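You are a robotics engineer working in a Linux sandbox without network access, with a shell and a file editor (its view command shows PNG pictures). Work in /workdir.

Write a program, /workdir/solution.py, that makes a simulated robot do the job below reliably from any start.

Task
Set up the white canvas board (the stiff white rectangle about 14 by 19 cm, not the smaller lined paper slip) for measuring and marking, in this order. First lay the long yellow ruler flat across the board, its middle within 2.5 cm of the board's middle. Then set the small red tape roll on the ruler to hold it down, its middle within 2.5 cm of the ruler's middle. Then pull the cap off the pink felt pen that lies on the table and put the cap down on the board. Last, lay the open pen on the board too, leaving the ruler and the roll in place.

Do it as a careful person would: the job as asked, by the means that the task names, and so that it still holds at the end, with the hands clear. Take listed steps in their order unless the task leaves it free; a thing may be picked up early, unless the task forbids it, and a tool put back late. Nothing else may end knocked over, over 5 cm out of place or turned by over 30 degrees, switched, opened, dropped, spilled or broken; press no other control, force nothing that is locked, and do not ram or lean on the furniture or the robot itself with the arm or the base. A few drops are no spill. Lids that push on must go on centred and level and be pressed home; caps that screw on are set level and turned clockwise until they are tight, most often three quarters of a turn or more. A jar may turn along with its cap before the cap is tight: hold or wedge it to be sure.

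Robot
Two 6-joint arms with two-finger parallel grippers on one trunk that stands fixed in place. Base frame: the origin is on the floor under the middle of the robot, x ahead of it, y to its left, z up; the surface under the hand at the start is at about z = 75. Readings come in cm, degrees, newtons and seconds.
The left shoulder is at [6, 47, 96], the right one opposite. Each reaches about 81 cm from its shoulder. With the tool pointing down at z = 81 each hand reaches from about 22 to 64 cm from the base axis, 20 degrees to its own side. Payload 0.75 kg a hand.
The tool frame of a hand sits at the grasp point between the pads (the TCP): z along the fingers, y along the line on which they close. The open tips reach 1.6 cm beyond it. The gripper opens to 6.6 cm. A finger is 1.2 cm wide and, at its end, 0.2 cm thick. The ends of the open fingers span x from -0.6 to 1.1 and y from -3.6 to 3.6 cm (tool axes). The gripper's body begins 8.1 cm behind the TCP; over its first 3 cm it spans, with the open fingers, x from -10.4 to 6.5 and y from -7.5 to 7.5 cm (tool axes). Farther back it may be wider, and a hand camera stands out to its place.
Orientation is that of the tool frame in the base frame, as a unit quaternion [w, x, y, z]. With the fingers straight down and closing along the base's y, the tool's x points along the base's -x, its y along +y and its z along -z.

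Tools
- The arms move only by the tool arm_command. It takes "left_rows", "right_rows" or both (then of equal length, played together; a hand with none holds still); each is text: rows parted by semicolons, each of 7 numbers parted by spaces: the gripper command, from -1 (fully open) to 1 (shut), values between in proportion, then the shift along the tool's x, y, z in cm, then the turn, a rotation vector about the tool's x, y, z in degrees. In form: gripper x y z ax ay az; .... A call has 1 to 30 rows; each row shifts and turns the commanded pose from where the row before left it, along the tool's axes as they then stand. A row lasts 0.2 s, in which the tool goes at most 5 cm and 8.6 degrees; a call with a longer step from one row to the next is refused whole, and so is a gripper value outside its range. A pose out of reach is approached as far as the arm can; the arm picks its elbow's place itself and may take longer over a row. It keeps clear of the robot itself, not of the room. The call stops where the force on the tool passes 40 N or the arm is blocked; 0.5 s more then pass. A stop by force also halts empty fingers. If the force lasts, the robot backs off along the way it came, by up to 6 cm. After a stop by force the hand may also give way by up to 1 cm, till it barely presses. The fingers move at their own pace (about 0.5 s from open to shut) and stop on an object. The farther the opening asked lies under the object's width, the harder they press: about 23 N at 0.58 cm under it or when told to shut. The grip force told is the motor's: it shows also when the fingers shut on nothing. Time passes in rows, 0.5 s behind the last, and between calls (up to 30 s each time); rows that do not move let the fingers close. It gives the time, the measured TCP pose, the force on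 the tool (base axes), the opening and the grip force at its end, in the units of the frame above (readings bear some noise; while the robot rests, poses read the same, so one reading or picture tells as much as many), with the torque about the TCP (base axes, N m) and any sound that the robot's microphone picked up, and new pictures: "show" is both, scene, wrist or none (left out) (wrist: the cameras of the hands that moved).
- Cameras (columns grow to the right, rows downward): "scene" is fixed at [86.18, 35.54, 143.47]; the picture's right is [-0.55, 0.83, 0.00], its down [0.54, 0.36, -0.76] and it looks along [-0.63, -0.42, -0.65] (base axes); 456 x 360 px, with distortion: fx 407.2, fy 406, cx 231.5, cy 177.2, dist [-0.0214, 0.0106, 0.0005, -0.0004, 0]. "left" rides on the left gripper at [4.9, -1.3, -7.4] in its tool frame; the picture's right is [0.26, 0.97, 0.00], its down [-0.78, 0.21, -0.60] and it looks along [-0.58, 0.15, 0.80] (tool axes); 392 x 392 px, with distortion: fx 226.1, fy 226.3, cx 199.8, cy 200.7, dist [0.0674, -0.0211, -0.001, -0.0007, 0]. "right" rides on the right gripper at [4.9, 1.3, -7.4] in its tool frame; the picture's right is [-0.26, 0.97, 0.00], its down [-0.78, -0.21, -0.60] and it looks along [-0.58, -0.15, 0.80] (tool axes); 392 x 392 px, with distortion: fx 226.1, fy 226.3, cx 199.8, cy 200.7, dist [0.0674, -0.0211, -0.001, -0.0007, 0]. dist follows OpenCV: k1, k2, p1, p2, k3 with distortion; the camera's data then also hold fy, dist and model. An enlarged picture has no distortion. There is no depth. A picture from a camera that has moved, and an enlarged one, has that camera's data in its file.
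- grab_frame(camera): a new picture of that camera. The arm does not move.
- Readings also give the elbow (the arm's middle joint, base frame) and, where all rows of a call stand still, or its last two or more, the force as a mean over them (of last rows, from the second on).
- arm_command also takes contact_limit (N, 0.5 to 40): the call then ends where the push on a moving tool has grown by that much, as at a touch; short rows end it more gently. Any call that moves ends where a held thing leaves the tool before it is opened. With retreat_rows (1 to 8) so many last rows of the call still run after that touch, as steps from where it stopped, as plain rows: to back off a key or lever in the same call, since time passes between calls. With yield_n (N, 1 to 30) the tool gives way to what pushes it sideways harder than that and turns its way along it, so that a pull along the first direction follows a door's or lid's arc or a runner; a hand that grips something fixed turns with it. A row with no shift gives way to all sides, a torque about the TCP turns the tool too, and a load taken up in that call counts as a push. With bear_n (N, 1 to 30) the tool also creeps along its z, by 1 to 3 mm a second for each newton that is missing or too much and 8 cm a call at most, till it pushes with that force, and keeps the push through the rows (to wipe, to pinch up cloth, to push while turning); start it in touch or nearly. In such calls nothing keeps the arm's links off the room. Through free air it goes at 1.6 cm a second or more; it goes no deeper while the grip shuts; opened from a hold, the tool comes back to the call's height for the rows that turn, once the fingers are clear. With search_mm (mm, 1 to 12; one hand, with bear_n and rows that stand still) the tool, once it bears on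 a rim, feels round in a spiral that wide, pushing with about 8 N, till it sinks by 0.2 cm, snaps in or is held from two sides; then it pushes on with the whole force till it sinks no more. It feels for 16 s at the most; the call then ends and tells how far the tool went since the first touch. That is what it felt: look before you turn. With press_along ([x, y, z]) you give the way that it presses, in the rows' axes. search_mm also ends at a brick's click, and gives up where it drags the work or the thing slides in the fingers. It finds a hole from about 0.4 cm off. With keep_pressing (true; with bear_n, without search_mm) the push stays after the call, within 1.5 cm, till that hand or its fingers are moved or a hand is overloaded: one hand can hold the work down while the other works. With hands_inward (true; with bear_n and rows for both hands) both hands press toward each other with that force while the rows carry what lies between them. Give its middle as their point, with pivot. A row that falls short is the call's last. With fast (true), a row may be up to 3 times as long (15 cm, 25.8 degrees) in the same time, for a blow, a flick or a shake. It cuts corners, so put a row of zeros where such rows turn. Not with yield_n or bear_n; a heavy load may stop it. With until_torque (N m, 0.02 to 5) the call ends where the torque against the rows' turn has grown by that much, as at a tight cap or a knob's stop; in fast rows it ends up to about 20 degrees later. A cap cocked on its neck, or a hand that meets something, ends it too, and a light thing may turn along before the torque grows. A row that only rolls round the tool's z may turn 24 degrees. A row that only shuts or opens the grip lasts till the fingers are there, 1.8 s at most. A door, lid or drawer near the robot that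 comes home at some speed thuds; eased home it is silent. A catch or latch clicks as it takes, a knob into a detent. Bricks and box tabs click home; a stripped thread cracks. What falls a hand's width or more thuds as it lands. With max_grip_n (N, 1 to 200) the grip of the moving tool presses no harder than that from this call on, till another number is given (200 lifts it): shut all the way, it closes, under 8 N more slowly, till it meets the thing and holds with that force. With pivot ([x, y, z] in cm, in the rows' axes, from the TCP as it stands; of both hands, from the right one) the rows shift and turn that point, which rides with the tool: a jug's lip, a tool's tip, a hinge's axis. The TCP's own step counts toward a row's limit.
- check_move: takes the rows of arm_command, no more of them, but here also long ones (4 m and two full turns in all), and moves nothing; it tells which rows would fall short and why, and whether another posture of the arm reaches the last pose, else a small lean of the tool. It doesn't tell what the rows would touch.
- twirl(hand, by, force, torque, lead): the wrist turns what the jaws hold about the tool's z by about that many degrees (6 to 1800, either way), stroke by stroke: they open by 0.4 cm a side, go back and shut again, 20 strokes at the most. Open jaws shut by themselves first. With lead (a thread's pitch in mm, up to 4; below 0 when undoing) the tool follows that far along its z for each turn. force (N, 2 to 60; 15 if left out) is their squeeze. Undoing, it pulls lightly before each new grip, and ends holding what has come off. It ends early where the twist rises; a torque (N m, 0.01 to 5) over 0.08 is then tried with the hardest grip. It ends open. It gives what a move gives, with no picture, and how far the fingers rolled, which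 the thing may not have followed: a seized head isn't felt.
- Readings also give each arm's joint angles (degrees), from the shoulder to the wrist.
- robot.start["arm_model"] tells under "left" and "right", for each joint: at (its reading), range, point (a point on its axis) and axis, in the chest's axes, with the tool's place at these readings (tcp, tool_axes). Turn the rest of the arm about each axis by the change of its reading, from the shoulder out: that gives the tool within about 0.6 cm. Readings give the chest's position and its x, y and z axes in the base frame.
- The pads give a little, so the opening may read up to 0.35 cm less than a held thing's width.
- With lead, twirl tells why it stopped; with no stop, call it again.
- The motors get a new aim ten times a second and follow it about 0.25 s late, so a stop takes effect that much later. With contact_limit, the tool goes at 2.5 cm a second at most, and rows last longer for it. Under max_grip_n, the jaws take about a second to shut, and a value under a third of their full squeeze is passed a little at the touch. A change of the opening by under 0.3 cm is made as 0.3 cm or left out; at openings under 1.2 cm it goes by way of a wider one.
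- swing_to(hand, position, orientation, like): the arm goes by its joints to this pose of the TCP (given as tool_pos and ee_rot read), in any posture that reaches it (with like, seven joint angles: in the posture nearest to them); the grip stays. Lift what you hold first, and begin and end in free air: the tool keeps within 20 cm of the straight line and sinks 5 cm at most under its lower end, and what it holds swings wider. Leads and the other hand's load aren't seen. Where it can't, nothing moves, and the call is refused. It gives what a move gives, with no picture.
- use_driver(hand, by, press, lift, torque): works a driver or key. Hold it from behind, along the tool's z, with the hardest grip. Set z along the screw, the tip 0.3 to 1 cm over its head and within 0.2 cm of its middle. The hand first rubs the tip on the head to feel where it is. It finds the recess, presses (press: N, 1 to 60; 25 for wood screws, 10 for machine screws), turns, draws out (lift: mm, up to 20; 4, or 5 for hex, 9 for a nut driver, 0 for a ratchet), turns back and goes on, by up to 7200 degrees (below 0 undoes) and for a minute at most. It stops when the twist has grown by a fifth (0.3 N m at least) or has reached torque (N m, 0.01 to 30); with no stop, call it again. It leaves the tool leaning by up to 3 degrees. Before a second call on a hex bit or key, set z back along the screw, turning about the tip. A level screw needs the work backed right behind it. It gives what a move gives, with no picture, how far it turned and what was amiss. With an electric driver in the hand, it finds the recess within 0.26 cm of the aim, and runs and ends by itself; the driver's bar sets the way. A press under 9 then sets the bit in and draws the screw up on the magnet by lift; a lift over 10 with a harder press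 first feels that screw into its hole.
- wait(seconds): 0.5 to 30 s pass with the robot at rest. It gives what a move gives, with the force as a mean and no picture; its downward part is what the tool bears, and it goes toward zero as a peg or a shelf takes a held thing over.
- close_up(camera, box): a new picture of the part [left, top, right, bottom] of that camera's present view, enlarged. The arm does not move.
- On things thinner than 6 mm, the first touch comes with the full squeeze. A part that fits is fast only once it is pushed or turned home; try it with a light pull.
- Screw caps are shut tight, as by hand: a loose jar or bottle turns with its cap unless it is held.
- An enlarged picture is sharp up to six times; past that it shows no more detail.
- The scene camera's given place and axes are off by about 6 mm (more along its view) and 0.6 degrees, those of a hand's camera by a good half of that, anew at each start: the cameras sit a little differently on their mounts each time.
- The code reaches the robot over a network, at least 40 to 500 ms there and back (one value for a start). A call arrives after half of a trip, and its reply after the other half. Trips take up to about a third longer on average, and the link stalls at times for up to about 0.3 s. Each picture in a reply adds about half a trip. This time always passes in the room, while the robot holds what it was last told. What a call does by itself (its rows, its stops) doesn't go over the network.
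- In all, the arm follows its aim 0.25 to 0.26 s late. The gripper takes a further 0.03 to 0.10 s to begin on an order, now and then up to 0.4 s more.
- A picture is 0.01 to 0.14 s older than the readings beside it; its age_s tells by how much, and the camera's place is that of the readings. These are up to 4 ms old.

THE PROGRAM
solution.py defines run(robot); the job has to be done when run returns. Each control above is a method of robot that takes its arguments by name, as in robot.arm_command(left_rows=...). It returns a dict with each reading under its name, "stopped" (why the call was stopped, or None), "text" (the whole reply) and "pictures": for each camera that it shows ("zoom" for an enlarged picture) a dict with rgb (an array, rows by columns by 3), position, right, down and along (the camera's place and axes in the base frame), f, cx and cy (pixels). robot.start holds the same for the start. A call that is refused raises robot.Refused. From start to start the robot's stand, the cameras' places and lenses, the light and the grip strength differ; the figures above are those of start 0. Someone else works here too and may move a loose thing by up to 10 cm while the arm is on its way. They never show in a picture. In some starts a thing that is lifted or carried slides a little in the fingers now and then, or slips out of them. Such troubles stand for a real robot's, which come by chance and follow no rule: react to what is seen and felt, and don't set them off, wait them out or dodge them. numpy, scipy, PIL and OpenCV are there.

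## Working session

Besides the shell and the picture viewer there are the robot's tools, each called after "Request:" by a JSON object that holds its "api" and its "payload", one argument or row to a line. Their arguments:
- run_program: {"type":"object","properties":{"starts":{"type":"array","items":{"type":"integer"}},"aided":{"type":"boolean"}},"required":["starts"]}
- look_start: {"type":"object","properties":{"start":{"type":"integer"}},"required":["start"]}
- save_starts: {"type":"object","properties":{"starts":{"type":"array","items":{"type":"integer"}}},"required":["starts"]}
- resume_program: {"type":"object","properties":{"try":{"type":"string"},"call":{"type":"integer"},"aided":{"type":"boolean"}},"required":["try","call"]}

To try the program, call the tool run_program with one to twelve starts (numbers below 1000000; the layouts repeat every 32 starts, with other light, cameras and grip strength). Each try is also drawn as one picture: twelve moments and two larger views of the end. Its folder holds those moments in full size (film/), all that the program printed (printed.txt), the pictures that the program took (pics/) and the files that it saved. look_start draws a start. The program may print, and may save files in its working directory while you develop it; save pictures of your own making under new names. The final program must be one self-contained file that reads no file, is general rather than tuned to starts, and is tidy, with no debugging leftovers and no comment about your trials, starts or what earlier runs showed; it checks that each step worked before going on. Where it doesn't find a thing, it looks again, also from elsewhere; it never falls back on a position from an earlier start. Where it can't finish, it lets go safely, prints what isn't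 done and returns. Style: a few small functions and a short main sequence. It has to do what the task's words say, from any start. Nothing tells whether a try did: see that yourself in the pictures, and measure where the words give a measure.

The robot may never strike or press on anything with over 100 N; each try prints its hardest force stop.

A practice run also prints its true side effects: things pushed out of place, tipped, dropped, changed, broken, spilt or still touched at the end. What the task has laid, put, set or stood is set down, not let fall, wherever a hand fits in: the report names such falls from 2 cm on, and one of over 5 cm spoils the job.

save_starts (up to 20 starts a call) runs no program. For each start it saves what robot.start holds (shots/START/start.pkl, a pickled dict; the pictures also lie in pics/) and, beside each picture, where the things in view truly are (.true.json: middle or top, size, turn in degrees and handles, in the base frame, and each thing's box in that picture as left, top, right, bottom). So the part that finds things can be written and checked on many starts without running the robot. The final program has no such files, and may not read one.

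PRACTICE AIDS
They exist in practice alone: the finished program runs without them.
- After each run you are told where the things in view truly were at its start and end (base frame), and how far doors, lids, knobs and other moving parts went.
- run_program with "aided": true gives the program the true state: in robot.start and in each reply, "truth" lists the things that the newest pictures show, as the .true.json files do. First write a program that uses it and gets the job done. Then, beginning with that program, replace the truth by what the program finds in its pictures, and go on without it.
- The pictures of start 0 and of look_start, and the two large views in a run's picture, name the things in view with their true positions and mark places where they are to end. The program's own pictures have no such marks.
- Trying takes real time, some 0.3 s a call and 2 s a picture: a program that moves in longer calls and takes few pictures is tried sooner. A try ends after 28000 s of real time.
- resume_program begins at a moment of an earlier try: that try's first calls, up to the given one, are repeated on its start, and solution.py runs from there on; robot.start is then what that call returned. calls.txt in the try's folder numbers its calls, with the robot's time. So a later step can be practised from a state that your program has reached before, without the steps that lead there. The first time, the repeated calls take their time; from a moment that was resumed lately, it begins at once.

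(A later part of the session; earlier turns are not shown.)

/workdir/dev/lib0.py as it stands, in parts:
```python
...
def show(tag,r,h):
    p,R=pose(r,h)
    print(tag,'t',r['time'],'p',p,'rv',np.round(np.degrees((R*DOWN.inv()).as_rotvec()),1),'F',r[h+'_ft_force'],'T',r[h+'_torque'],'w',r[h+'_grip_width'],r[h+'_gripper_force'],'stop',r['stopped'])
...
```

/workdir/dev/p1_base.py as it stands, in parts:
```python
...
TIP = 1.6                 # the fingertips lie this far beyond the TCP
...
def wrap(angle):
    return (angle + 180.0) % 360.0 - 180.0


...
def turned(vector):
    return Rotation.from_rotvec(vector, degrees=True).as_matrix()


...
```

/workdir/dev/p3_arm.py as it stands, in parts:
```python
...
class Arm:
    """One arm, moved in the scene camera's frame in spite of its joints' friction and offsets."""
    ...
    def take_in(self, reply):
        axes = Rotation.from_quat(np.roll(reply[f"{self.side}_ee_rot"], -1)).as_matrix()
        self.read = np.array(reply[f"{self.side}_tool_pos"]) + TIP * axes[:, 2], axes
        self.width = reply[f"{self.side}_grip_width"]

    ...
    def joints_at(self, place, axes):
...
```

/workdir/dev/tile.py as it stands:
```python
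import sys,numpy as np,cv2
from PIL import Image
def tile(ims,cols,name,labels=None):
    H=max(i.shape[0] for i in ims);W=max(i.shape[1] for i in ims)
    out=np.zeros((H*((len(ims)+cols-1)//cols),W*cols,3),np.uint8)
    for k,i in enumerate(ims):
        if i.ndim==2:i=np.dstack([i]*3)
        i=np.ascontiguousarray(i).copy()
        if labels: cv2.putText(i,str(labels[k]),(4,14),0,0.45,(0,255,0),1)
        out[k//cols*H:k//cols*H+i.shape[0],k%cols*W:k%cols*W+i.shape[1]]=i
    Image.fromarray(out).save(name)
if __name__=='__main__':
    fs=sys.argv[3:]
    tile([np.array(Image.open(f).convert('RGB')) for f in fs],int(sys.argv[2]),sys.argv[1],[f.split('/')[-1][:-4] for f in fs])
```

```bash
cd /workdir; cut -c1-260 runs/006_start0/out.txt; cat runs/006_start0/printed.txt | tail -5
```

```text
#1 l move [ 33.  46. 114.] err [-0.03  0.21 -0.27] [-1.1 -0.1  0.2] F [-1.  -0.6 -9.9] w 6.6
#2 r move [ 33. -46. 114.] err [ 0.02 -0.22 -0.02] [ 0.6  0.1 -0.2] F [-0.3  0.4 -9.5] w 6.6
tiles 6
board Spot(xy=array([40.29,  7.03]), yaw=np.float64(-89.36397576857298), floor=75.0) 1.0 0.9999996 1.0 0.9999996 1.1105028689999998
ruler Spot(xy=array([ 34.68, -23.73]), yaw=np.float64(-89.25905676613458), floor=75.0) 1.0 1.0000002 1.0 1.0000002 1.3225660589999997
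roll Spot(xy=array([40.13, 26.04]), yaw=np.float64(0.0), floor=75.0) 0.887459 0.75000024 0.9938592 0.8055558 0.1666533569999995
pen Spot(xy=array([ 53.19, -23.77]), yaw=np.float64(-0.08864275250244022), floor=75.0) 1.0 1.0000002 1.0 1.0000002 0.7805455799999992
cap Spot(xy=array([ 59.24, -23.32]), yaw=np.float64(-4.673060429426467), floor=75.0) 0.8979426 1.0000002 0.96346796 1.0000002 0.217835483
#9 r move [ 34.68 -27.73  89.13] err [-0.2   0.37  0.13] [-0.2 -0.3  0.9] F [-7.6 -4.9  1.1] w 6.6
#10 r move [ 34.68 -27.73  83.13] err [-0.23 -0.04 -0.11] [-0.2  0.4 -0.2] F [1.9 1.8 7.3] w 6.6
#11 r LOOK True like 0.49 at [ 35.15 -27.04  82.75] chg [ 0.7   0.73 -0.27] [-1.7  2.6  2.8] fing [ 0.95  0.   -0.58] 0.72 0.7s
   found [-0.   -1.55] -0.059470371138132805 (np.float32(0.74482), np.float32(0.65789473))
#12 r move [ 34.68 -27.73  78.13] err [0.12 0.17 0.04] [ 0.3  0.  -0.1] F [4.2 1.9 6. ] w 6.6
#13 r LOOK True like 0.46 at [ 34.87 -27.15  78.2 ] chg [0.07 0.4  0.03] [0.3 0.1 0.2] fing [ 0.95  0.   -0.58] 0.75 0.3s
   found [ 0.02 -1.63] 0.02447075859551262 (np.float32(0.47693467), np.float32(0.65789473))
#14 r move [ 34.68 -27.73  89.13] err [ 0.18 -0.17 -0.09] [-0.3 -0.3  0. ] F [-0.4 -0.3 -9.7] w 6.6
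#15 r move [ 49.69 -23.77  89.25] err [-0.14  0.    0.08] [-0.2  0.  -0. ] F [-10.7  -8.7   0.2] w 6.6
#16 r move [ 49.69 -23.77  83.25] err [-0.08  0.07 -0.09] [0.5 0.  0.3] F [1.1 2.7 5.5] w 6.6
#17 r LOOK True like 0.70 at [ 50.61 -24.55  83.25] chg [ 1.   -0.84  0.09] [-0.8 -1.  -0.9] fing [ 0.95  0.   -0.59] 0.75 1.0s
   found [0.59 0.07] 0.4254586163973315 (np.float32(1.0), np.float32(0.76315796))
#18 r move [ 49.69 -23.77  78.25] err [0.16 0.03 0.04] [-0.3 -0.1 -0.2] F [3.6 2.2 5.4] w 6.6
#19 r LOOK True like 0.74 at [ 49.82 -23.69  78.47] chg [-0.03  0.06  0.17] [-0.1 -0.   0.1] fing [ 0.95  0.   -0.59] 0.76 0.3s
   found [0.47 0.13] 0.39612297724178946 (np.float32(0.97919977), np.float32(0.97368443))
#20 r move [ 49.69 -23.77  76.25] err [-0.11 -0.05  0.08] [-0.1 -0.3 -0. ] F [2.1 3.3 4.5] w 6.6
#21 r move [ 49.69 -23.77  75.35] err [ 0.04 -0.03 -0.08] [-0.2  0.6 -0. ] F [-9.8 -5.5  7.4] w 6.6
#22 r LOOK True like 0.55 at [ 49.56 -23.68  75.41] chg [-0.17  0.12  0.14] [-0.1  0.6 -0.4] fing [ 0.95  0.   -0.59] 0.76 0.3s
   press [-0.07  0.13  0.15] [-11.2  -5.8   8.9]
   press [-0.01  0.13  0.17] [-9.8 -4.9  9.9]
   press [0.04 0.15 0.18] [-11.   -7.   11.8]
   press [0.17 0.21 0.19] [-7.2 -3.1 11.2]
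   press [0.2  0.22 0.17] [-12.7  -5.6  16. ]
#28 r LOOK True like 0.55 at [ 49.83 -23.57  75.45] chg [-0.06 -0.02  0.03] [-0.2  0.3 -0.2] fing [ 0.95  0.   -0.59] 0.76 0.3s
#29 r open 0 w 5.04 grip 0.0 F [-3.8 -1.4  3.6] at [ 49.96 -23.93  75.46] stopped in row 1 (right hand): the force on the tool passed its limit at 45 N (the readings are from after the stop); the commanded pose is now the measured one {'felt pen': ([52.3, -25.
#30 r move [ 49.69 -23.77  76.25] err [-0.19  0.01  0.13] [ 0.1  0.  -0.3] F [11.2  7.7 -8.1] w 0.79
#31 r move [ 49.69 -23.77  79.25] err [ 0.08 -0.02  0.01] [-0.2 -0.6  0. ] F [ 0.5 -2.5 -8.5] w 0.79
#32 r LOOK True like 0.71 at [ 49.84 -23.87  79.2 ] chg [ 0.07 -0.07 -0.06] [ 0.2 -0.3  0.2] fing [ 0.95  0.   -0.59] 0.76 0.2s
#33 r open 0 w 0.79 grip 22.8 F [ 0.6 -0.1 -8.2] at [ 49.88 -23.83  79.3 ]  {'felt pen': ([52.0, -25.1, 79.5], 90.0, 89), 'felt pen cap': ([58.2, -25.1, 79.7], 90.0, 89)}
#34 r move [ 49.69 -23.77  76.25] err [ 0.1  -0.09  0.26] [ 0.1 -0.4 -0.1] F [-4.7 -1.6  6.4] w 0.79
#35 r move [ 49.69 -23.77  76.25] err [-0.08 -0.1  -0.15] [-0.   0.4 -0.1] F [-5.9 -4.6  5.7] w 0.79
#36 r move [ 49.69 -23.77  76.25] err [-0.1   0.2  -0.03] [0.  0.  0.1] F [-5.8 -5.4  2.2] w 0.79
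#37 r move [ 49.69 -23.77  76.25] err [ 0.08 -0.09 -0.  ] [-0.1  0.   0.2] F [ 3.6  4.3 -4.2] w 0.79
#38 r move [ 49.69 -23.77  75.35] err [0.09 0.   0.08] [ 0.4 -0.1  0. ] F [-1.1 -1.6  7.5] w 0.79
#39 r move [ 49.69 -23.77  75.35] err [0.05 0.01 0.06] [ 0.1  0.1 -0. ] F [-5.9 -7.3  5.5] w 0.79
#40 r open 1.95 w 1.98 grip 0.0 F [-2.5 -0.5  7.7] at [ 49.67 -23.55  75.42]  {'felt pen': ([52.1, -25.2, 75.5], 90.0, 90), 'felt pen cap': ([58.3, -25.1, 75.5], 90.0, 90)}
#41 r move [ 49.69 -23.77  76.25] err [-0.21 -0.28 -0.32] [-0.1  0.5  0. ] F [ 10.3   6.5 -10.3] w 1.98
#42 r move [ 49.69 -23.77  89.25] err [ 0.52 -0.    0.18] [-0.7 -0.8 -0.5] F [ 4.1  1.8 -7.2] w 1.98
#43 r open 6.6 w 6.6 grip 0.1 F [ 2.8  3.1 -5.3] at [ 50.27 -23.78  89.6 ]  {}
#44 l move [40.13 26.04 89.  ] err [-0.32 -0.7   0.12] [ 0.5 -0.3 -1.1] F [-10.6   7.5   1.6] w 6.6
#45 l move [40.13 26.04 83.  ] err [0.09 0.02 0.12] [-0.2  0.  -0.1] F [ 2.2 -3.4  5.6] w 6.6
#46 l LOOK True like 0.77 at [40.06 27.31 83.34] chg [-0.16  1.26  0.22] [ 1.4  0.9 -6. ] fing [-0.16 -0.12  0.12] 0.78 0.8s
   found [-0.03 -0.01] 0.0 (np.float32(0.9829167), np.float32(0.8611114))
#47 l move [40.13 26.04 78.  ] err [-0.06 -0.11  0.03] [ 0.1  0.4 -0.1] F [ 3.5 -1.8  6.7] w 6.6
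#48 l LOOK True like 0.72 at [40.11 25.89 77.89] chg [ 0.04 -0.04 -0.14] [-0.1 -0.2 -0.3] fing [-0.16 -0.12  0.12] 0.81 0.4s
   found [-0.01  0.03] 0.0 (np.float32(1.0), np.float32(0.75000024))
#49 l move [40.13 26.04 76.  ] err [-0.03 -0.09  0.12] [-0.1 -0.2  0.1] F [ 4.3 -2.8  5.3] w 6.6
#50 l move [40.13 26.04 76.  ] err [-0.03 -0.06 -0.17] [0.1 0.1 0.2] F [-13.6   7.9   4. ] w 6.6
#51 l move [40.13 26.04 76.  ] err [-0.04  0.15 -0.21] [ 0.1  0.3 -0.2] F [12.6 -9.2 -5.8] w 6.6
#52 l move [40.13 26.04 76.  ] err [-0.05  0.07 -0.07] [0.1 0.2 0.1] F [ 8.6 -3.8 -9.2] w 6.6
#53 l move [40.13 26.04 75.1 ] err [ 0.05 -0.09  0.13] [-0.3 -0.4 -0.3] F [ 2.8 -0.6  5.3] w 6.6
#54 l move [40.13 26.04 75.1 ] err [-0.03 -0.1   0.05] [ 0.2 -0.   0. ] F [-12.6   8.3   3.7] w 6.6
#55 l move [40.13 26.04 75.1 ] err [ 0.08 -0.03  0.  ] [-0.3 -0.  -0.1] F [ 5.8 -4.8  6.5] w 6.6
#56 l LOOK True like 0.71 at [40.2  26.   75.06] chg [-0.01 -0.   -0.04] [ 0.1 -0.3  0. ] fing [-0.16 -0.12  0.12] 0.81 0.3s
   press [ 0.08 -0.04  0.05] [ 5.4 -3.4  8.4]
   press [ 0.09 -0.04  0.05] [ 4.3 -3.  10.3]
   press [ 0.09 -0.04  0.05] [ 2.1 -2.4 14.6]
   press [ 0.1  -0.05  0.05] [ 1.2 -0.2 18.2]
   press [ 0.1  -0.05  0.04] [ 3.5 -4.4 20.8]
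#62 l LOOK True like 0.71 at [40.22 25.98 75.02] chg [-0.01 -0.01 -0.01] [ 0.1 -0.1  0. ] fing [-0.16 -0.12  0.12] 0.81 0.3s
#63 l open 0 w 4.09 grip 23.2 F [-6.6  8.1 21.5] at [40.32 26.41 75.02]  {'paper tape roll': ([40.0, 25.4, 75.8], 90.0, 0)}
#64 l move [40.13 26.04 76.  ] err [ 0.02 -0.52 -0.64] [-0.3 -0.3  0. ] F [-3.   1.9 -6.6] w 4.09
#65 l move [40.13 26.04 79.  ] err [-0.18  0.11 -0.33] [0.1 0.5 0. ] F [ -2.4   0.8 -10.4] w 4.09
#66 l LOOK True like 0.64 at [39.96 26.14 78.69] chg [ 0.01 -0.    0.01] [-0.1  0.2  0. ] fing [-0.16 -0.12  0.12] 0.81 0.3s
#67 l open 0 w 4.09 grip 23.1 F [-0.9 -0.3 -9. ] at [40.07 26.12 78.77]  {'paper tape roll': ([39.8, 25.1, 79.4], 90.0, 1)}
#68 l move [40.13 26.04 76.  ] err [-0.11  0.04  0.15] [ 0.2  0.1 -0.3] F [1.1 0.1 4.5] w 4.09
#69 l move [40.13 26.04 76.  ] err [-0.12  0.03 -0.  ] [-0.   0.2  0.3] F [-9.7  6.6  5. ] w 4.09
#70 l move [40.13 26.04 75.1 ] err [ 0.16 -0.14  0.11] [-0.4 -0.1 -0.3] F [-10.8   5.4   5.2] w 4.09
#71 l move [40.13 26.04 75.1 ] err [ 0.12  0.12 -0.04] [ 0.1 -0.2  0.1] F [ 7.  -3.6  9.5] w 4.09
#72 l move [40.13 26.04 75.1 ] err [ 0.11  0.11 -0.03] [ 0.1 -0.3  0.2] F [ 7.5 -2.   2.5] w 4.09
#73 l move [40.13 26.04 75.1 ] err [-0.25 -0.2  -0.02] [ 0.2  0.1 -0.2] F [-7.5  5.4  1.8] w 4.09
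#74 l open 5.1 w 5.1 grip 0.0 F [-5.1  3.2  1.6] at [39.83 25.73 75.11]  {'paper tape roll': ([39.6, 24.8, 75.7], 90.0, 0)}
#75 l move [40.13 26.04 76.  ] err [-0.05  0.31 -0.36] [ 0.2  0.5 -0.2] F [ -0.3  -1.4 -10. ] w 5.1
#76 l move [40.13 26.04 89.  ] err [0.12 0.21 0.07] [ 0.5 -0.3  0.6] F [ -0.9   1.6 -10. ] w 5.1
#77 l open 6.6 w 6.6 grip 0.1 F [ 9.7 -4.7 -3.5] at [40.39 26.15 89.39]  {}
```

View /workdir/runs/006_start0/film.png

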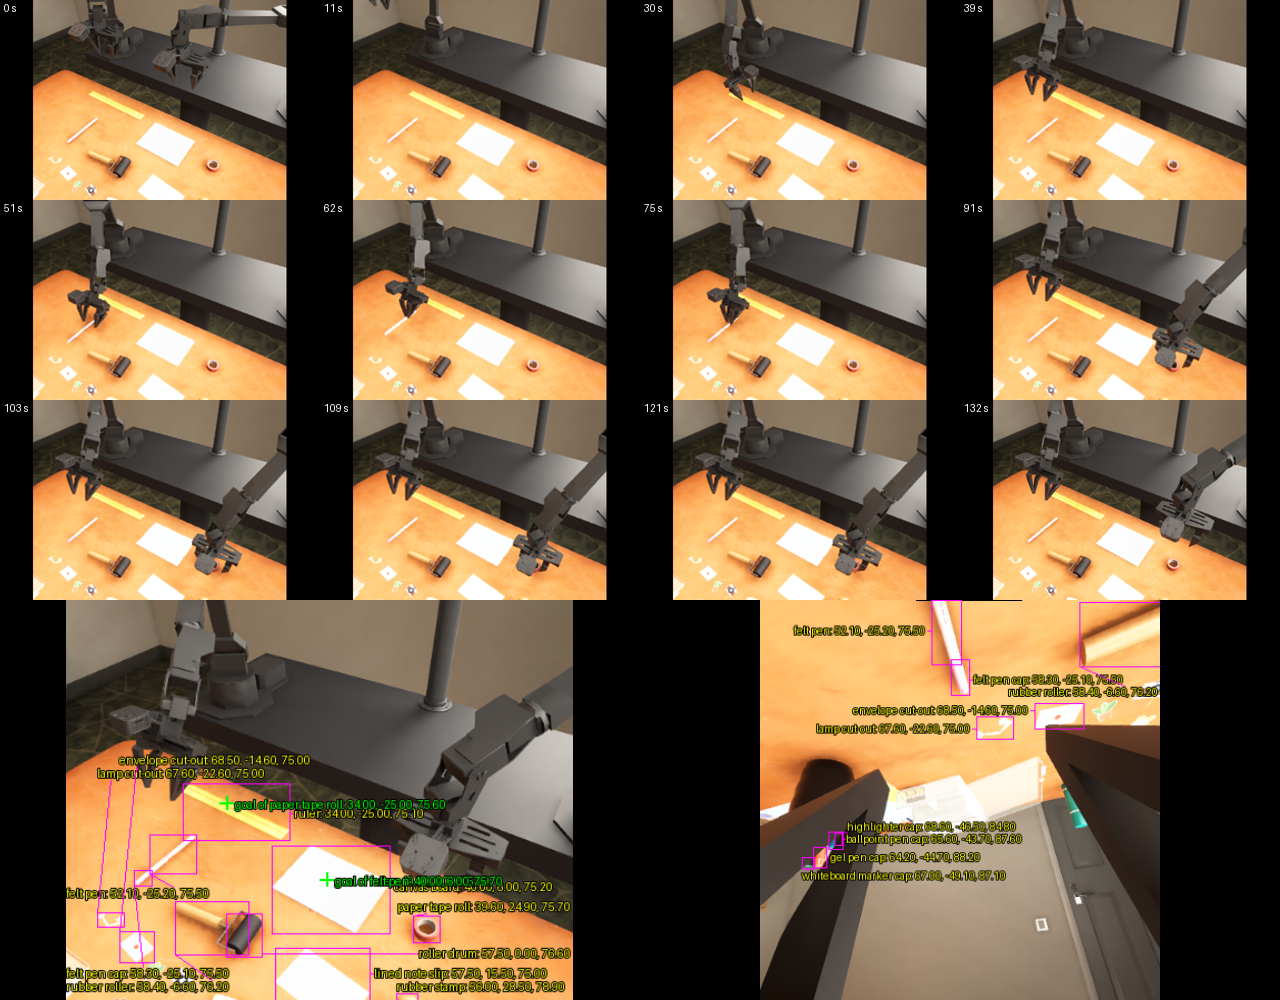

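```bash
cd /workdir; cut -c1-230 runs/006_start1/out.txt | head -40; cut -c1-250 runs/006_start2/out.txt
```

```text
#1 l move [ 33.  46. 114.] err [-0.08  0.16  0.03] [-1.1 -0.2  0.1] F [ -6.5  -1.1 -11.7] w 6.6
#2 r move [ 33. -46. 114.] err [-0.04 -0.06 -0.02] [0.3 0.3 0. ] F [ 0.8  1.4 -8.4] w 6.6
tiles 7
board Spot(xy=array([33.12,  5.02]), yaw=np.float64(-89.84397717976742), floor=75.0) 1.0 0.9999996 1.0 0.9999996 1.0621104579999998
ruler Spot(xy=array([ 27.16, -26.6 ]), yaw=np.float64(-89.79911743118646), floor=75.0) 1.0 1.0000002 1.0 1.0000002 1.3544968540000002
roll Spot(xy=array([33.14, 24.25]), yaw=np.float64(0.0), floor=75.0) 0.96889925 0.72222245 0.98287225 0.916667 0.18609303299999969
pen Spot(xy=array([ 45.98, -26.39]), yaw=np.float64(0.4001460661506343), floor=75.0) 1.0 1.0000002 1.0 1.0000002 0.7794832540000005
cap Spot(xy=array([ 52.24, -26.13]), yaw=np.float64(-7.631295246836901), floor=75.0) 0.7703723 1.0000002 0.6921373 1.0000002 0.24237765400000022
#10 r move [ 27.16 -30.6   89.13] err [-0.13  0.1   0.11] [-0.  -0.5  0.1] F [ 1.2 -1.3  7.1] w 6.6
#11 r move [ 27.16 -30.6   83.13] err [-0.01 -0.06 -0.04] [ 0.  -0.3  0.3] F [-0.4  2.7  7.4] w 6.6
#12 r LOOK True like 0.61 at [ 25.17 -32.78  83.18] chg [-1.98 -2.13  0.1 ] [-1.5 -0.9  1.6] fing [ 0.54  0.25 -0.1 ] 0.63 0.8s
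   found [0.03 0.44] -0.032076026341741226 (np.float32(0.8838985), np.float32(0.8157896))
#13 r move [ 27.16 -30.6   78.13] err [ 0.12  0.17 -0.01] [-0.   0.1 -0. ] F [-8.5 -4.9  6.7] w 6.6
#14 r LOOK True like 0.52 at [ 27.24 -30.38  77.88] chg [-0.04  0.05 -0.24] [0.2 0.1 0.2] fing [ 0.55  0.25 -0.09] 0.84 0.4s
   found [0.01 0.9 ] 0.2362764949075995 (np.float32(0.72618747), np.float32(0.76315796))
#15 r move [ 27.16 -30.6   76.13] err [-0.04 -0.    0.02] [0.3 0.3 0.4] F [2.5 2.7 5.5] w 6.6
#16 r move [ 27.16 -30.6   75.23] err [ 0.03 -0.06  0.18] [-0.1 -0.1 -0.6] F [-1.8 -6.2 16.5] w 6.55
#17 r move [ 27.16 -30.6   75.23] err [ 0.1  -0.    0.15] [ 0.2 -0.2 -1.1] F [-12.6 -13.6  26.1] w 6.48
#18 r move [ 27.16 -30.6   75.23] err [0.15 0.15 0.18] [ 0.5 -0.6  1.6] F [-12.5 -13.   27.5] w 6.6
#19 r move [ 27.16 -30.6   75.23] err [0.16 0.06 0.16] [-0.2 -0.3  0.2] F [-4.1 -8.3 29. ] w 6.6
#20 r LOOK True like 0.41 at [ 27.33 -30.54  75.48] chg [ 0.01 -0.    0.09] [-0.8  0.   0.5] fing [ 0.55  0.25 -0.09] 0.84 0.3s
Traceback (most recent call last):
  File "solution.py", line 597, in run
    try: _run(_Spy(robot))
         ~~~~^^^^^^^^^^^^^
  File "solution.py", line 557, in run
    visit(R,RULER,-4,90,15); visit(R,PEN,-3.5,0,30); visit(L,ROLL,0,0,0)
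    ~~~~~^^^^^^^^^^^^^^^^^^
  File "solution.py", line 553, in visit
    a.play([(a.aim[0]-0.15*UP,a.aim[1])]*2); dbg('   press',a.pose()[0]-P(0),_F(a.side)[0])
    ~~~~~~^^^^^^^^^^^^^^^^^^^^^^^^^^^^^^^^^
  File "solution.py", line 466, in play
    raise Trouble(f"the {self.side} hand {reply['stopped']}")
<run_path>.Trouble: the right hand stopped in row 2 (right hand): the force on the tool passed its limit at 40 N (the readings are from after the stop); the commanded pose is now the measured one

#1 l move [ 33.  46. 114.] err [-0.14  0.28  0.01] [-1.   0.1  0.1] F [ 1.9 -1.5 -8.4] w 6.61
#2 r move [ 33. -46. 114.] err [-0.1  -0.14  0.  ] [ 0.5  0.  -0.3] F [ 2.4  0.3 -6.7] w 6.61
tiles 6
board Spot(xy=array([30.52,  4.81]), yaw=np.float64(-89.61290049359428), floor=75.0) 1.0 0.9999996 1.0 0.9999996 1.061630392
ruler Spot(xy=array([ 24.72, -26.69]), yaw=np.float64(-89.66265138823955), floor=75.0) 1.0 1.0000002 1.0 1.0000002 1.288177187
roll Spot(xy=array([30.44, 24.05]), yaw=np.float64(0.0), floor=75.0) 0.9568894 0.5833335 1.0 0.72222245 0.16057781199999965
pen Spot(xy=array([ 43.38, -26.57]), yaw=np.float64(0.4544196894105831), floor=75.0) 1.0 1.0000002 1.0 1.0000002 0.7585654279999998
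cap Spot(xy=array([ 49.35, -26.43]), yaw=np.float64(2.429551047387005), floor=75.0) 1.0 1.0000002 1.0 1.0000002 0.21559016799999942
#9 r move [ 24.72 -30.69  89.13] err [-0.09  0.15 -0.01] [-0.4 -0.4  0.6] F [ 2.3 -0.4  6.1] w 6.61
#10 r move [ 24.72 -30.69  83.13] err [ 0.11 -0.08  0.08] [ 0.3 -0.2 -0. ] F [1.5 0.6 7.2] w 6.61
#11 r LOOK True like 0.54 at [ 25.65 -32.9   83.1 ] chg [ 0.81 -2.14 -0.1 ] [-0.2 -1.7  5.5] fing [ 0.18 -0.27  0.26] 0.88 0.8s
   found [-0.02  0.34] 0.04631815623469038 (np.float32(1.0), np.float32(0.8157896))
#12 r move [ 24.72 -30.69  78.13] err [-0.14 -0.04 -0.12] [-0.3  0.1  0.4] F [-4.8 -2.7  3.5] w 6.61
#13 r LOOK True like 0.36 at [ 24.91 -30.72  77.56] chg [ 0.33  0.   -0.46] [ 0.9 -0.2  1. ] fing [ 0.18 -0.28  0.28] 1.02 0.3s
   found [-1.97 -1.49] 7.287990323429511 (np.float32(0.39298913), np.float32(0.5789473))
#14 r move [ 24.72 -30.69  89.13] err [ 0.05 -0.02  0.09] [ 0.3 -0.   0. ] F [  0.4   3.4 -11.6] w 6.61
#15 r move [ 39.88 -26.57  89.25] err [0.07 0.08 0.11] [-0.1 -0.1 -0.3] F [-7.9 -9.6 -0.4] w 6.61
#16 r move [ 39.88 -26.57  83.25] err [-0.08 -0.02 -0.15] [-0.2 -0.1  0.1] F [-0.2  2.5  6. ] w 6.61
#17 r LOOK True like 0.34 at [ 39.89 -26.01  83.62] chg [0.09 0.58 0.51] [-0.4  6.   0.9] fing [ 0.18 -0.29  0.28] 1.03 0.6s
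   found [ 0.33 -0.06] 1.0053339887304094 (np.float32(1.0), np.float32(0.9210528))
#18 r move [ 39.88 -26.57  78.25] err [0.   0.01 0.12] [ 0.2  0.4 -0.2] F [1.9 1.4 5.9] w 6.61
#19 r LOOK True like 0.55 at [ 39.66 -26.44  77.9 ] chg [-0.23  0.12 -0.47] [-0.2 -2.6 -0.3] fing [ 0.18 -0.29  0.28] 1.03 0.3s
   found [0.31 0.07] 0.1889913196000359 (np.float32(1.0), np.float32(1.0000002))
#20 r move [ 39.88 -26.57  76.25] err [0.15 0.   0.03] [ 0.1 -0.3  0.1] F [-7.8 -5.2  5.2] w 6.61
#21 r move [ 39.88 -26.57  76.25] err [-0.07  0.11 -0.04] [ 0.   0.1 -0.1] F [-2.8 -5.4  2.3] w 6.61
#22 r move [ 39.88 -26.57  75.35] err [ 0.13 -0.07  0.03] [-0.1  0.1  0. ] F [-7.3 -4.6  6.7] w 6.61
#23 r move [ 39.88 -26.57  75.35] err [0.12 0.   0.01] [ 0.1 -0.5  0.2] F [ 4.3 -1.6  4.1] w 6.58
#24 r move [ 39.88 -26.57  75.35] err [ 0.08 -0.01  0.04] [-0.  -0.1 -0.3] F [ 1.4 -4.1  3.5] w 6.61
#25 r LOOK True like 0.60 at [ 39.97 -26.59  75.39] chg [ 0.   -0.02 -0.  ] [-0. -0.  0.] fing [ 0.18 -0.29  0.28] 1.03 0.3s
   press [ 0.08 -0.01  0.13] [ 1.1 -3.   6. ]
   press [0.11 0.01 0.12] [-3.5 -6.3 12.9]
   press [0.08 0.08 0.12] [-3.2 -5.8 15.4]
   press [0.09 0.11 0.11] [-7.9 -7.2 21. ]
   press [0.1  0.11 0.1 ] [-10.1  -6.1  22.3]
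#31 r LOOK True like 0.60 at [ 40.   -26.45  75.37] chg [0.02 0.01 0.02] [-0.1  0.  -0. ] fing [ 0.18 -0.29  0.28] 1.03 0.3s
#32 r open 0 w 5.49 grip 0.1 F [3.1 3.8 0.4] at [ 40.05 -26.24  75.41] stopped in row 1 (right hand): the force on the tool passed its limit at 42 N (the readings are from after the stop); the commanded pose is now the measured one {'felt pen': ([42.
#33 r move [ 39.88 -26.57  76.25] err [-0.03 -0.49 -0.05] [-0.3  0.1 -0.5] F [  6.    5.  -11.6] w 0.78
#34 r move [ 39.88 -26.57  79.25] err [-0.08 -0.   -0.  ] [-0.2  0.1 -0.2] F [ 2.5  0.4 -9.6] w 0.78
#35 r LOOK True like 0.68 at [ 39.73 -26.54  79.09] chg [-0.07  0.03 -0.15] [-0.2 -0.8 -0.2] fing [ 0.18 -0.29  0.28] 1.03 0.2s
#36 r open 0 w 0.0 grip 16.3 F [2.1 1.9 1.4] at [ 39.8  -26.49  79.18] stopped in row 3 (right hand): the held thing left the tool; the commanded pose is now the measured one {'felt pen': ([41.5, -25.0, 75.5], 90.0, 90), 'felt pen cap': ([47.7, -25.0
#37 r move [ 39.88 -26.57  76.25] err [0.03 0.33 0.  ] [0.2 0.1 0.6] F [-10.1  -3.8  14.5] w 0.0
#38 r move [ 39.88 -26.57  76.25] err [ 0.11 -0.2  -0.01] [-0.2 -0.2 -0.2] F [3.8 5.8 7. ] w 0.0
#39 r move [ 39.88 -26.57  76.25] err [ 0.1  -0.27 -0.01] [-0.3 -0.1 -0.4] F [ 2.5 -0.8  4.6] w 0.0
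#40 r move [ 39.88 -26.57  76.25] err [0.07 0.07 0.04] [ 0.3  0.1 -0.1] F [ 3.7 -0.7  3.6] w 0.0
#41 r move [ 39.88 -26.57  75.35] err [0.09 0.86 0.86] [ 1.  -0.8  0.9] F [-9.7 -4.9 24.1] w 0.0
#42 r move [ 39.88 -26.57  75.35] err [-0.21  0.47 -0.01] [ 0.4 -0.2  0.8] F [-5.6  7.  19.6] w 0.0
#43 r move [ 39.88 -26.57  75.35] err [-0.2   0.47 -0.  ] [0.3 0.2 0.5] F [-6.2 12.  16.8] w 0.0
#44 r move [ 39.88 -26.57  75.35] err [-0.19  0.45 -0.  ] [0.3 0.2 0.5] F [-6.3 15.7 13.8] w 0.0
#45 r open 1.95 w 1.65 grip 0.0 F [-7.4 11.6 12.9] at [ 39.78 -26.47  75.33]  {}
#46 r move [ 39.88 -26.57  76.25] err [-0.05 -1.18 -0.89] [-0.9  0.9 -1.8] F [ 2.7  8.4 -3.7] w 2.02
#47 r move [ 39.88 -26.57  89.25] err [ 0.14 -0.52 -0.78] [-1.3  0.5 -0.8] F [  2.5   0.  -11. ] w 1.93
#48 r open 6.6 w 6.61 grip 0.1 F [ 3.7  2.7 -6.7] at [ 40.09 -27.09  88.61]  {}
#49 l move [30.44 24.05 89.  ] err [-0.21 -0.49  0.12] [ 0.3 -0.9 -1.1] F [-8.   9.1  0.1] w 6.61
#50 l move [30.44 24.05 83.  ] err [-0.08 -0.06  0.08] [-0.2  0.3  0.2] F [ 1.2 -2.3  7. ] w 6.61
#51 l LOOK True like 0.56 at [30.58 23.04 83.15] chg [ 0.22 -0.95  0.07] [ 1.2 -0.8  4.5] fing [0.01 0.1  0.35] 0.84 0.9s
   found [ 0.   -0.05] 0.0 (np.float32(0.99365324), np.float32(0.916667))
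#52 l move [30.44 24.05 78.  ] err [-0.14  0.02 -0.05] [0.2 0.1 0.2] F [ 1.  -3.2  5.7] w 6.61
#53 l LOOK True like 0.60 at [30.21 24.05 77.9 ] chg [-0.09 -0.03 -0.04] [-0.1  0.2 -0.2] fing [0.01 0.1  0.35] 0.87 0.4s
   found [0.01 0.04] 0.0 (np.float32(1.0), np.float32(0.9444448))
#54 l move [30.44 24.05 76.  ] err [0.07 0.01 0.02] [-0.4 -0.1 -0.3] F [ 1.5 -2.6  6.8] w 6.61
#55 l move [30.44 24.05 75.1 ] err [-0.13  0.08 -0.02] [ 0.4  0.4 -0.2] F [-6.5  7.8  6.1] w 6.61
#56 l move [30.44 24.05 75.1 ] err [ 0.1  -0.15 -0.02] [-0.2 -0.4  0.3] F [ 5.6 -4.2 -0.5] w 6.61
#57 l move [30.44 24.05 75.1 ] err [ 0.01  0.04 -0.04] [-0.1  0.1  0.3] F [ 4.5 -5.6 -2.9] w 6.61
#58 l LOOK True like 0.57 at [30.44 24.   75.06] chg [-0.01 -0.09 -0.01] [ 0.1 -0.2  0.1] fing [0.01 0.1  0.35] 0.87 0.3s
   press [-0.03 -0.02  0.05] [ 0.6 -1.5 -0.2]
   press [-0.04 -0.01  0.05] [ 1.2 -2.   2. ]
   press [ 0.05 -0.08  0.04] [ 1.  -1.3  6. ]
   press [ 0.05 -0.08  0.04] [ 1.2 -0.9  9.6]
   press [ 0.06 -0.08  0.03] [ 1.  -0.4 15.6]
#64 l LOOK True like 0.60 at [30.49 23.96 74.99] chg [-0.01 -0.01 -0.03] [-0.1 -0.2  0. ] fing [0.01 0.1  0.35] 0.87 0.3s
#65 l open 0 w 4.09 grip 23.7 F [-8.1  9.1 14.8] at [30.49 24.1  74.99]  {'paper tape roll': ([30.0, 25.1, 75.8], 90.0, 0)}
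#66 l move [30.44 24.05 76.  ] err [ 0.04 -0.22 -0.79] [ 0.1 -0.1  0.1] F [-1.7  2.5 -9.8] w 4.09
#67 l move [30.44 24.05 79.  ] err [-0.06  0.09  0.06] [ 0.1  0.1 -0. ] F [ -0.1  -2.  -11.1] w 4.09
#68 l LOOK True like 0.51 at [30.36 24.15 79.07] chg [-0.02  0.01  0.02] [ 0.   0.1 -0. ] fing [0.01 0.1  0.35] 0.87 0.4s
#69 l open 0 w 4.09 grip 23.4 F [ 0.3 -1.8 -9.9] at [30.44 24.09 79.14]  {'paper tape roll': ([30.0, 25.1, 79.8], 90.0, 0)}
#70 l move [30.44 24.05 76.  ] err [-0.11  0.14  0.08] [0.1 0.1 0. ] F [ 1.8 -2.2  6.2] w 4.09
#71 l move [30.44 24.05 76.  ] err [ 0.13 -0.1   0.01] [-0.  -0.1  0. ] F [-7.8  6.1  5. ] w 4.09
#72 l move [30.44 24.05 76.  ] err [-0.1   0.1  -0.13] [ 0.1  0.2 -0.1] F [ 6.  -5.5 -2.3] w 4.09
#73 l move [30.44 24.05 76.  ] err [-0.04  0.07 -0.06] [ 0.2  0.1 -0.1] F [ 1.3  1.4 -9.3] w 4.09
#74 l move [30.44 24.05 75.1 ] err [ 0.1  -0.14  0.18] [-0.2 -0.2  0. ] F [-3.3  2.8  5.4] w 4.09
#75 l move [30.44 24.05 75.1 ] err [-0.05 -0.02 -0.01] [-0.1  0.1  0.1] F [ 2.3 -3.3  5.8] w 4.09
#76 l open 5.1 w 5.1 grip 0.1 F [0.7 0.8 6.4] at [30.33 24.08 75.04]  {'paper tape roll': ([29.9, 25.0, 75.7], 90.0, 0)}
#77 l move [30.44 24.05 76.  ] err [ 0.07  0.02 -0.09] [ 0.2 -0.   0. ] F [ -2.1   0.3 -10.3] w 5.1
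#78 l move [30.44 24.05 89.  ] err [ 0.07  0.12 -0.1 ] [0.1 0.1 0.2] F [ 0.8  0.5 -9.9] w 5.1
#79 l open 6.6 w 6.61 grip 0.1 F [ 1.9 -3.5 -6.5] at [30.53 24.17 89.04]  {}
```

```bash
cd /workdir; ls runs/006_start0/pics | head -50 | tr '\n' ' '; cat > dev/show.py <<'E'
import sys,pickle,numpy as np
sys.path.insert(0,'/workdir/dev')
from tile import tile
# show.py cols run:idx[,idx] ...
ims=[];lab=[]
for a in sys.argv[2:]:
    r,ix=a.split(':'); L=pickle.load(open(f'/workdir/runs/{r}/log.pkl','rb'))
    for i in ix.split(','):
        for k,p in L[int(i)][2]['pictures'].items(): ims.append(p['rgb']); lab.append(f'{r} #{i} {k}')
tile(ims,int(sys.argv[1]),'/workdir/dev/t.png',lab)
E
python3 dev/show.py 3 006_start0:11,13,19 006_start1:12,14,20 006_start2:11,13,17
```

```text
000_left.json 000_left.png 000_right.json 000_right.png 000_scene.json 000_scene.png 004_zoom.json 004_zoom.png 005_zoom.json 005_zoom.png 007_zoom.json 007_zoom.png 008_zoom.json 008_zoom.png 009_zoom.json 009_zoom.png 010_zoom.json 010_zoom.png 014_zoom.json 014_zoom.png 017_zoom.json 017_zoom.png 022_zoom.json 022_zoom.png 025_zoom.json 025_zoom.png 028_zoom.json 028_zoom.png 035_zoom.json 035_zoom.png 040_zoom.json 040_zoom.png 058_zoom.json 058_zoom.png 061_zoom.json 061_zoom.png 070_zoom.json 070_zoom.png 077_zoom.json 077_zoom.png 082_zoom.json 082_zoom.png 
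```

View /workdir/dev/t.png

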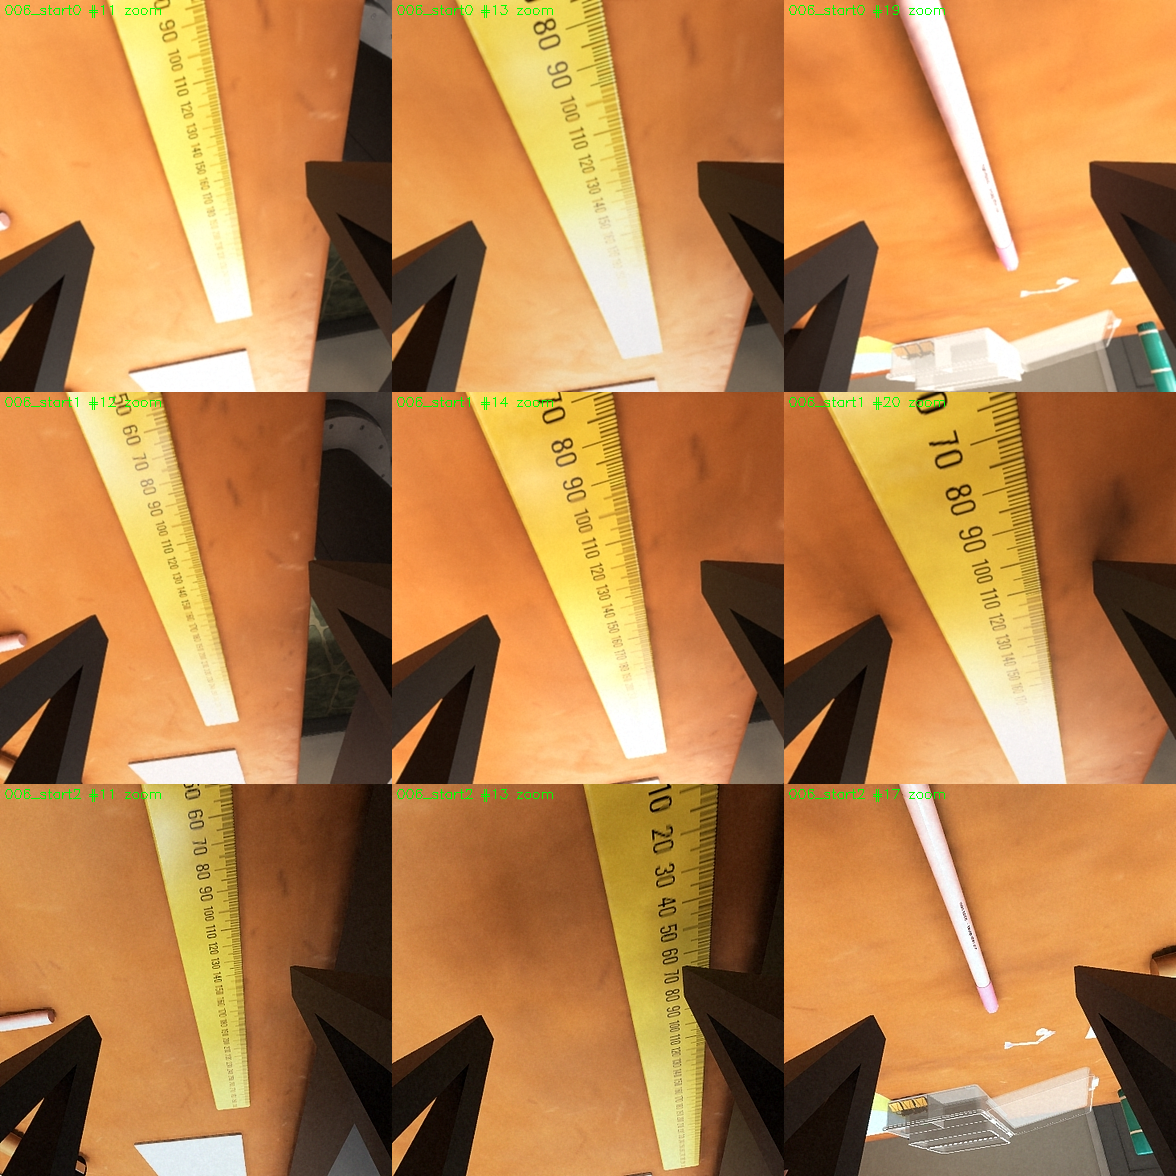

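```bash
cd /workdir; cat > dev/lagfit.py <<'E'
import sys,pickle,numpy as np
src=open('/workdir/dev/p1_base.py').read()+open('/workdir/dev/p2_things.py').read()+open('/workdir/dev/p3_arm.py').read()
exec(src); np.set_printoptions(precision=2,suppress=True,linewidth=200)
class Rb: pass
for run in sys.argv[1:]:
    L=pickle.load(open(f'/workdir/runs/{run}/log.pkl','rb')); rb=Rb(); rb.start=L[0][2]
    A={s:Arm(rb,s,None) for s in('left','right')}
    for i,(n,k,r) in enumerate(L):
        if n!='arm_command': continue
        for s,a in A.items():
            if s+'_rows' not in k: continue
            p,R=a.aim; p=p-TIP*R[:,2]; mv=0
            for row in k[s+'_rows'].split(';'):
                v=np.array(row.split(),float); p=p+R@v[1:4]; R=R@turned(v[4:]); mv+=abs(v[1:]).sum()
            q0=a.joints_at(*a.read); a.take_in(r); a.aim=(p+TIP*R[:,2],R)
            if r['stopped']: a.aim=a.read
            q=a.joints_at(*a.read); lag=wrap(a.joints_at(*a.aim)-q)
            if a.read[0][2]>77 and mv>0: print(run,i,s[0],'q',q.round(0),'dq',wrap(q-q0).round(1),'lag',lag.round(2))
E
python3 dev/lagfit.py 006_start0 006_start1 006_start2 | cut -c5-
```

```text
start0 1 l q [ -1.  -3.  76.  -1. 107.  -1.] dq [ 52.6 -38.7  21.8  -1.2  15.9  52. ] lag [-1.2  -0.18 -1.27  1.12  0.87 -0.66]
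start0 2 r q [  1.  -3.  75.   1. 108.   2.] dq [-39.9 -23.3   4.1   0.7  18.8 -39.4] lag [ 0.78 -0.82 -0.39 -0.45  0.15  0.4 ]
start0 9 r q [ 26.  12. 110.  17.  53. -74.] dq [ 25.2  14.8  34.5  16.1 -54.9 -75.6] lag [ 0.19  0.75 -0.25 -0.03 -0.34  0.11]
start0 10 r q [ 26.  20. 115.  21.  41. -79.] dq [ -0.7   7.7   4.8   3.9 -11.3  -5.1] lag [-0.26  0.77  0.34  0.13 -0.41 -0.38]
start0 12 r q [ 25.  25. 121.  30.  28. -89.] dq [ -0.8   5.2   5.8   9.8 -13.5  -9.6] lag [-0.27  0.64  0.64 -0.34 -0.55 -0.13]
start0 14 r q [ 25.   8. 115.  18.  48. -74.] dq [ -0.2 -16.5  -5.8 -12.   20.5  14.3] lag [-0.08 -1.05 -0.18 -0.27  0.09  0.19]
start0 15 r q [ 33.  25.  96. -27.  35.  54.] dq [  8.5  16.3 -18.6 -45.7 -13.8 128.5] lag [ 0.05  0.57 -0.31 -0.14 -0.17  0.03]
start0 16 r q [ 33.  31. 100. -35.  25.  64.] dq [-0.3  6.8  3.6 -8.2 -9.5  9.7] lag [-0.15  0.64  0.17 -0.44  0.18  0.34]
start0 18 r q [ 34.  38. 101. -44.  20.  75.] dq [ 1.2  6.4  1.1 -9.  -5.  11.1] lag [ 0.07  0.43  0.67 -0.51 -0.37  0.36]
start0 31 r q [ 34.  36. 102. -46.  19.  76.] dq [  0.2  -4.3  -0.4   9.3   3.4 -10.1] lag [ 0.08 -1.3  -0.8   1.31  0.61 -1.59]
start0 42 r q [ 34.  25.  96. -27.  35.  55.] dq [  0.9 -16.4  -6.5  25.9  18.9 -28.6] lag [ 0.15 -1.28 -0.43  0.17  0.07 -0.62]
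start0 44 l q [-33.  25.  90.   1.  64. -32.] dq [-32.2  28.6  13.9   1.8 -42.5 -30.7] lag [-0.1   0.84 -0.95  0.71  0.23 -0.37]
start0 45 l q [-31.  31.  95.  -0.  54. -31.] dq [  1.6   5.6   4.5  -0.9 -10.3   1. ] lag [ 0.01  0.94  0.01  0.65  0.13 -0.57]
start0 47 l q [-33.  38.  96.  -1.  45. -38.] dq [-1.2  7.1  0.9 -0.8 -9.  -6.8] lag [-0.18  0.76  0.43  0.8  -0.51 -0.87]
start0 65 l q [-32.  37.  96.  -2.  46. -37.] dq [ 0.5 -4.6  0.  -0.   5.4  0.6] lag [ 0.24 -1.36 -0.66  1.3   0.7  -0.34]
start0 76 l q [-33.  26.  90.  -0.  63. -39.] dq [ -0.7 -14.9  -6.4   1.1  20.6  -1.7] lag [-0.21 -1.56 -0.46  0.74  0.03 -0.37]
start1 1 l q [ -1.  -3.  76.  -1. 107.  -1.] dq [ 51.8 -35.   16.2  -1.2  17.9  51.2] lag [-1.09  0.12 -0.68  1.18  0.38 -0.65]
start1 2 r q [  2.  -3.  75.   0. 108.   2.] dq [-33.5 -25.4 -10.1   0.4  35.3 -33.4] lag [ 0.26 -0.9  -0.33 -0.35 -0.08  0.18]
start1 10 r q [ 28.  -3. 126.  17.  51. -73.] dq [ 25.9  -0.1  50.8  16.6 -57.3 -74.4] lag [-0.02  1.1   0.25  0.14 -0.2  -0.46]
start1 11 r q [ 27.   7. 131.  23.  37. -81.] dq [ -0.6   9.9   5.2   5.7 -13.9  -8.3] lag [-0.26  1.19  0.01  0.06  0.12  0.06]
start1 13 r q [ 28.  22. 128.  33.  27. -89.] dq [ 1.3 14.7 -3.7 10.8 -9.7 -8.2] lag [-0.15  0.88 -0.34  0.32 -0.1  -0.49]
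start2 1 l q [ -1.  -3.  76.  -1. 108.  -1.] dq [ 44.8 -42.   13.1  -1.2  28.3  44.3] lag [-1.27 -0.64 -0.61  0.97  0.08 -0.86]
start2 2 r q [  1.  -3.  76.   0. 108.   2.] dq [-24.6 -30.4  -2.2   0.6  32.  -24. ] lag [ 0.5  -0.58 -0.61 -0.33  0.2   0.04]
start2 9 r q [ 31.  -7. 130.  16.  50. -70.] dq [ 29.3  -3.5  54.2  15.8 -57.3 -71.6] lag [-0.1   0.94  0.23  0.35  0.05 -0.59]
start2 10 r q [ 29.   3. 135.  23.  36. -79.] dq [ -1.4   9.9   5.6   6.7 -14.5  -9.1] lag [ 0.08  1.12  0.19 -0.03  0.02  0.17]
start2 12 r q [ 36.  15. 137.  32.  23. -79.] dq [  6.2  12.2   1.5   9.5 -13.2   0.2] lag [ 0.1   0.91  0.16  0.48  0.04 -0.18]
start2 14 r q [ 35.  -5. 128.  18.  50. -60.] dq [ -0.5 -20.6  -8.7 -14.9  27.   18.4] lag [ 0.11 -0.39 -0.67 -0.16  0.36  0.56]
start2 15 r q [ 44.  16. 110. -32.  39.  72.] dq [  9.5  20.8 -18.4 -50.  -10.7 132.4] lag [ 0.24  0.85 -0.25  0.   -0.15  0.19]
start2 16 r q [ 44.  23. 115. -43.  29.  85.] dq [  0.    7.6   4.7 -11.1  -9.7  13.1] lag [-0.12  0.7   0.37  0.6  -0.47 -0.37]
start2 18 r q [ 45.  31. 119. -74.  24. 120.] dq [  1.    8.2   3.9 -30.7  -5.1  34.6] lag [ 0.23  0.92  0.43 -0.38 -0.27  0.48]
start2 34 r q [ 45.  29. 118. -65.  24. 109.] dq [ 1.1 -4.9  0.   8.8  2.3 -9.2] lag [ 0.14 -1.47 -0.12 -0.4  -0.4   0.02]
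start2 47 r q [ 45.  15. 115. -42.  36.  83.] dq [  2.7 -19.7  -3.   30.1  14.4 -34.1] lag [ 0.17 -1.28 -0.5  -0.11  0.28  0.06]
start2 49 l q [-45.  14. 106.   1.  60. -44.] dq [-43.9  17.5  30.    2.1 -48.  -42.8] lag [-0.15  0.82 -0.43  0.21 -0.15 -0.31]
start2 50 l q [-43.  21. 110.  -1.  49. -43.] dq [  1.5   6.9   4.7  -1.6 -11.1   1. ] lag [ 0.05  0.91  0.49  0.44 -0.4  -0.29]
start2 52 l q [-42.  28. 114.  -2.  38. -36.] dq [  1.4   6.4   4.1  -1.4 -10.6   7.1] lag [ 0.27  0.87  0.39  0.22 -0.47  0.26]
start2 67 l q [-41.  26. 114.  -2.  40. -36.] dq [ 0.3 -6.5 -0.1  0.   6.6  0.4] lag [ 0.18 -0.84 -0.44  0.34  0.24 -0.24]
start2 78 l q [-41.  13. 108.  -2.  59. -36.] dq [  0.2 -17.8  -6.6   0.3  24.3  -0.5] lag [-0.03 -1.12 -0.37  0.42  0.1  -0.24]
```

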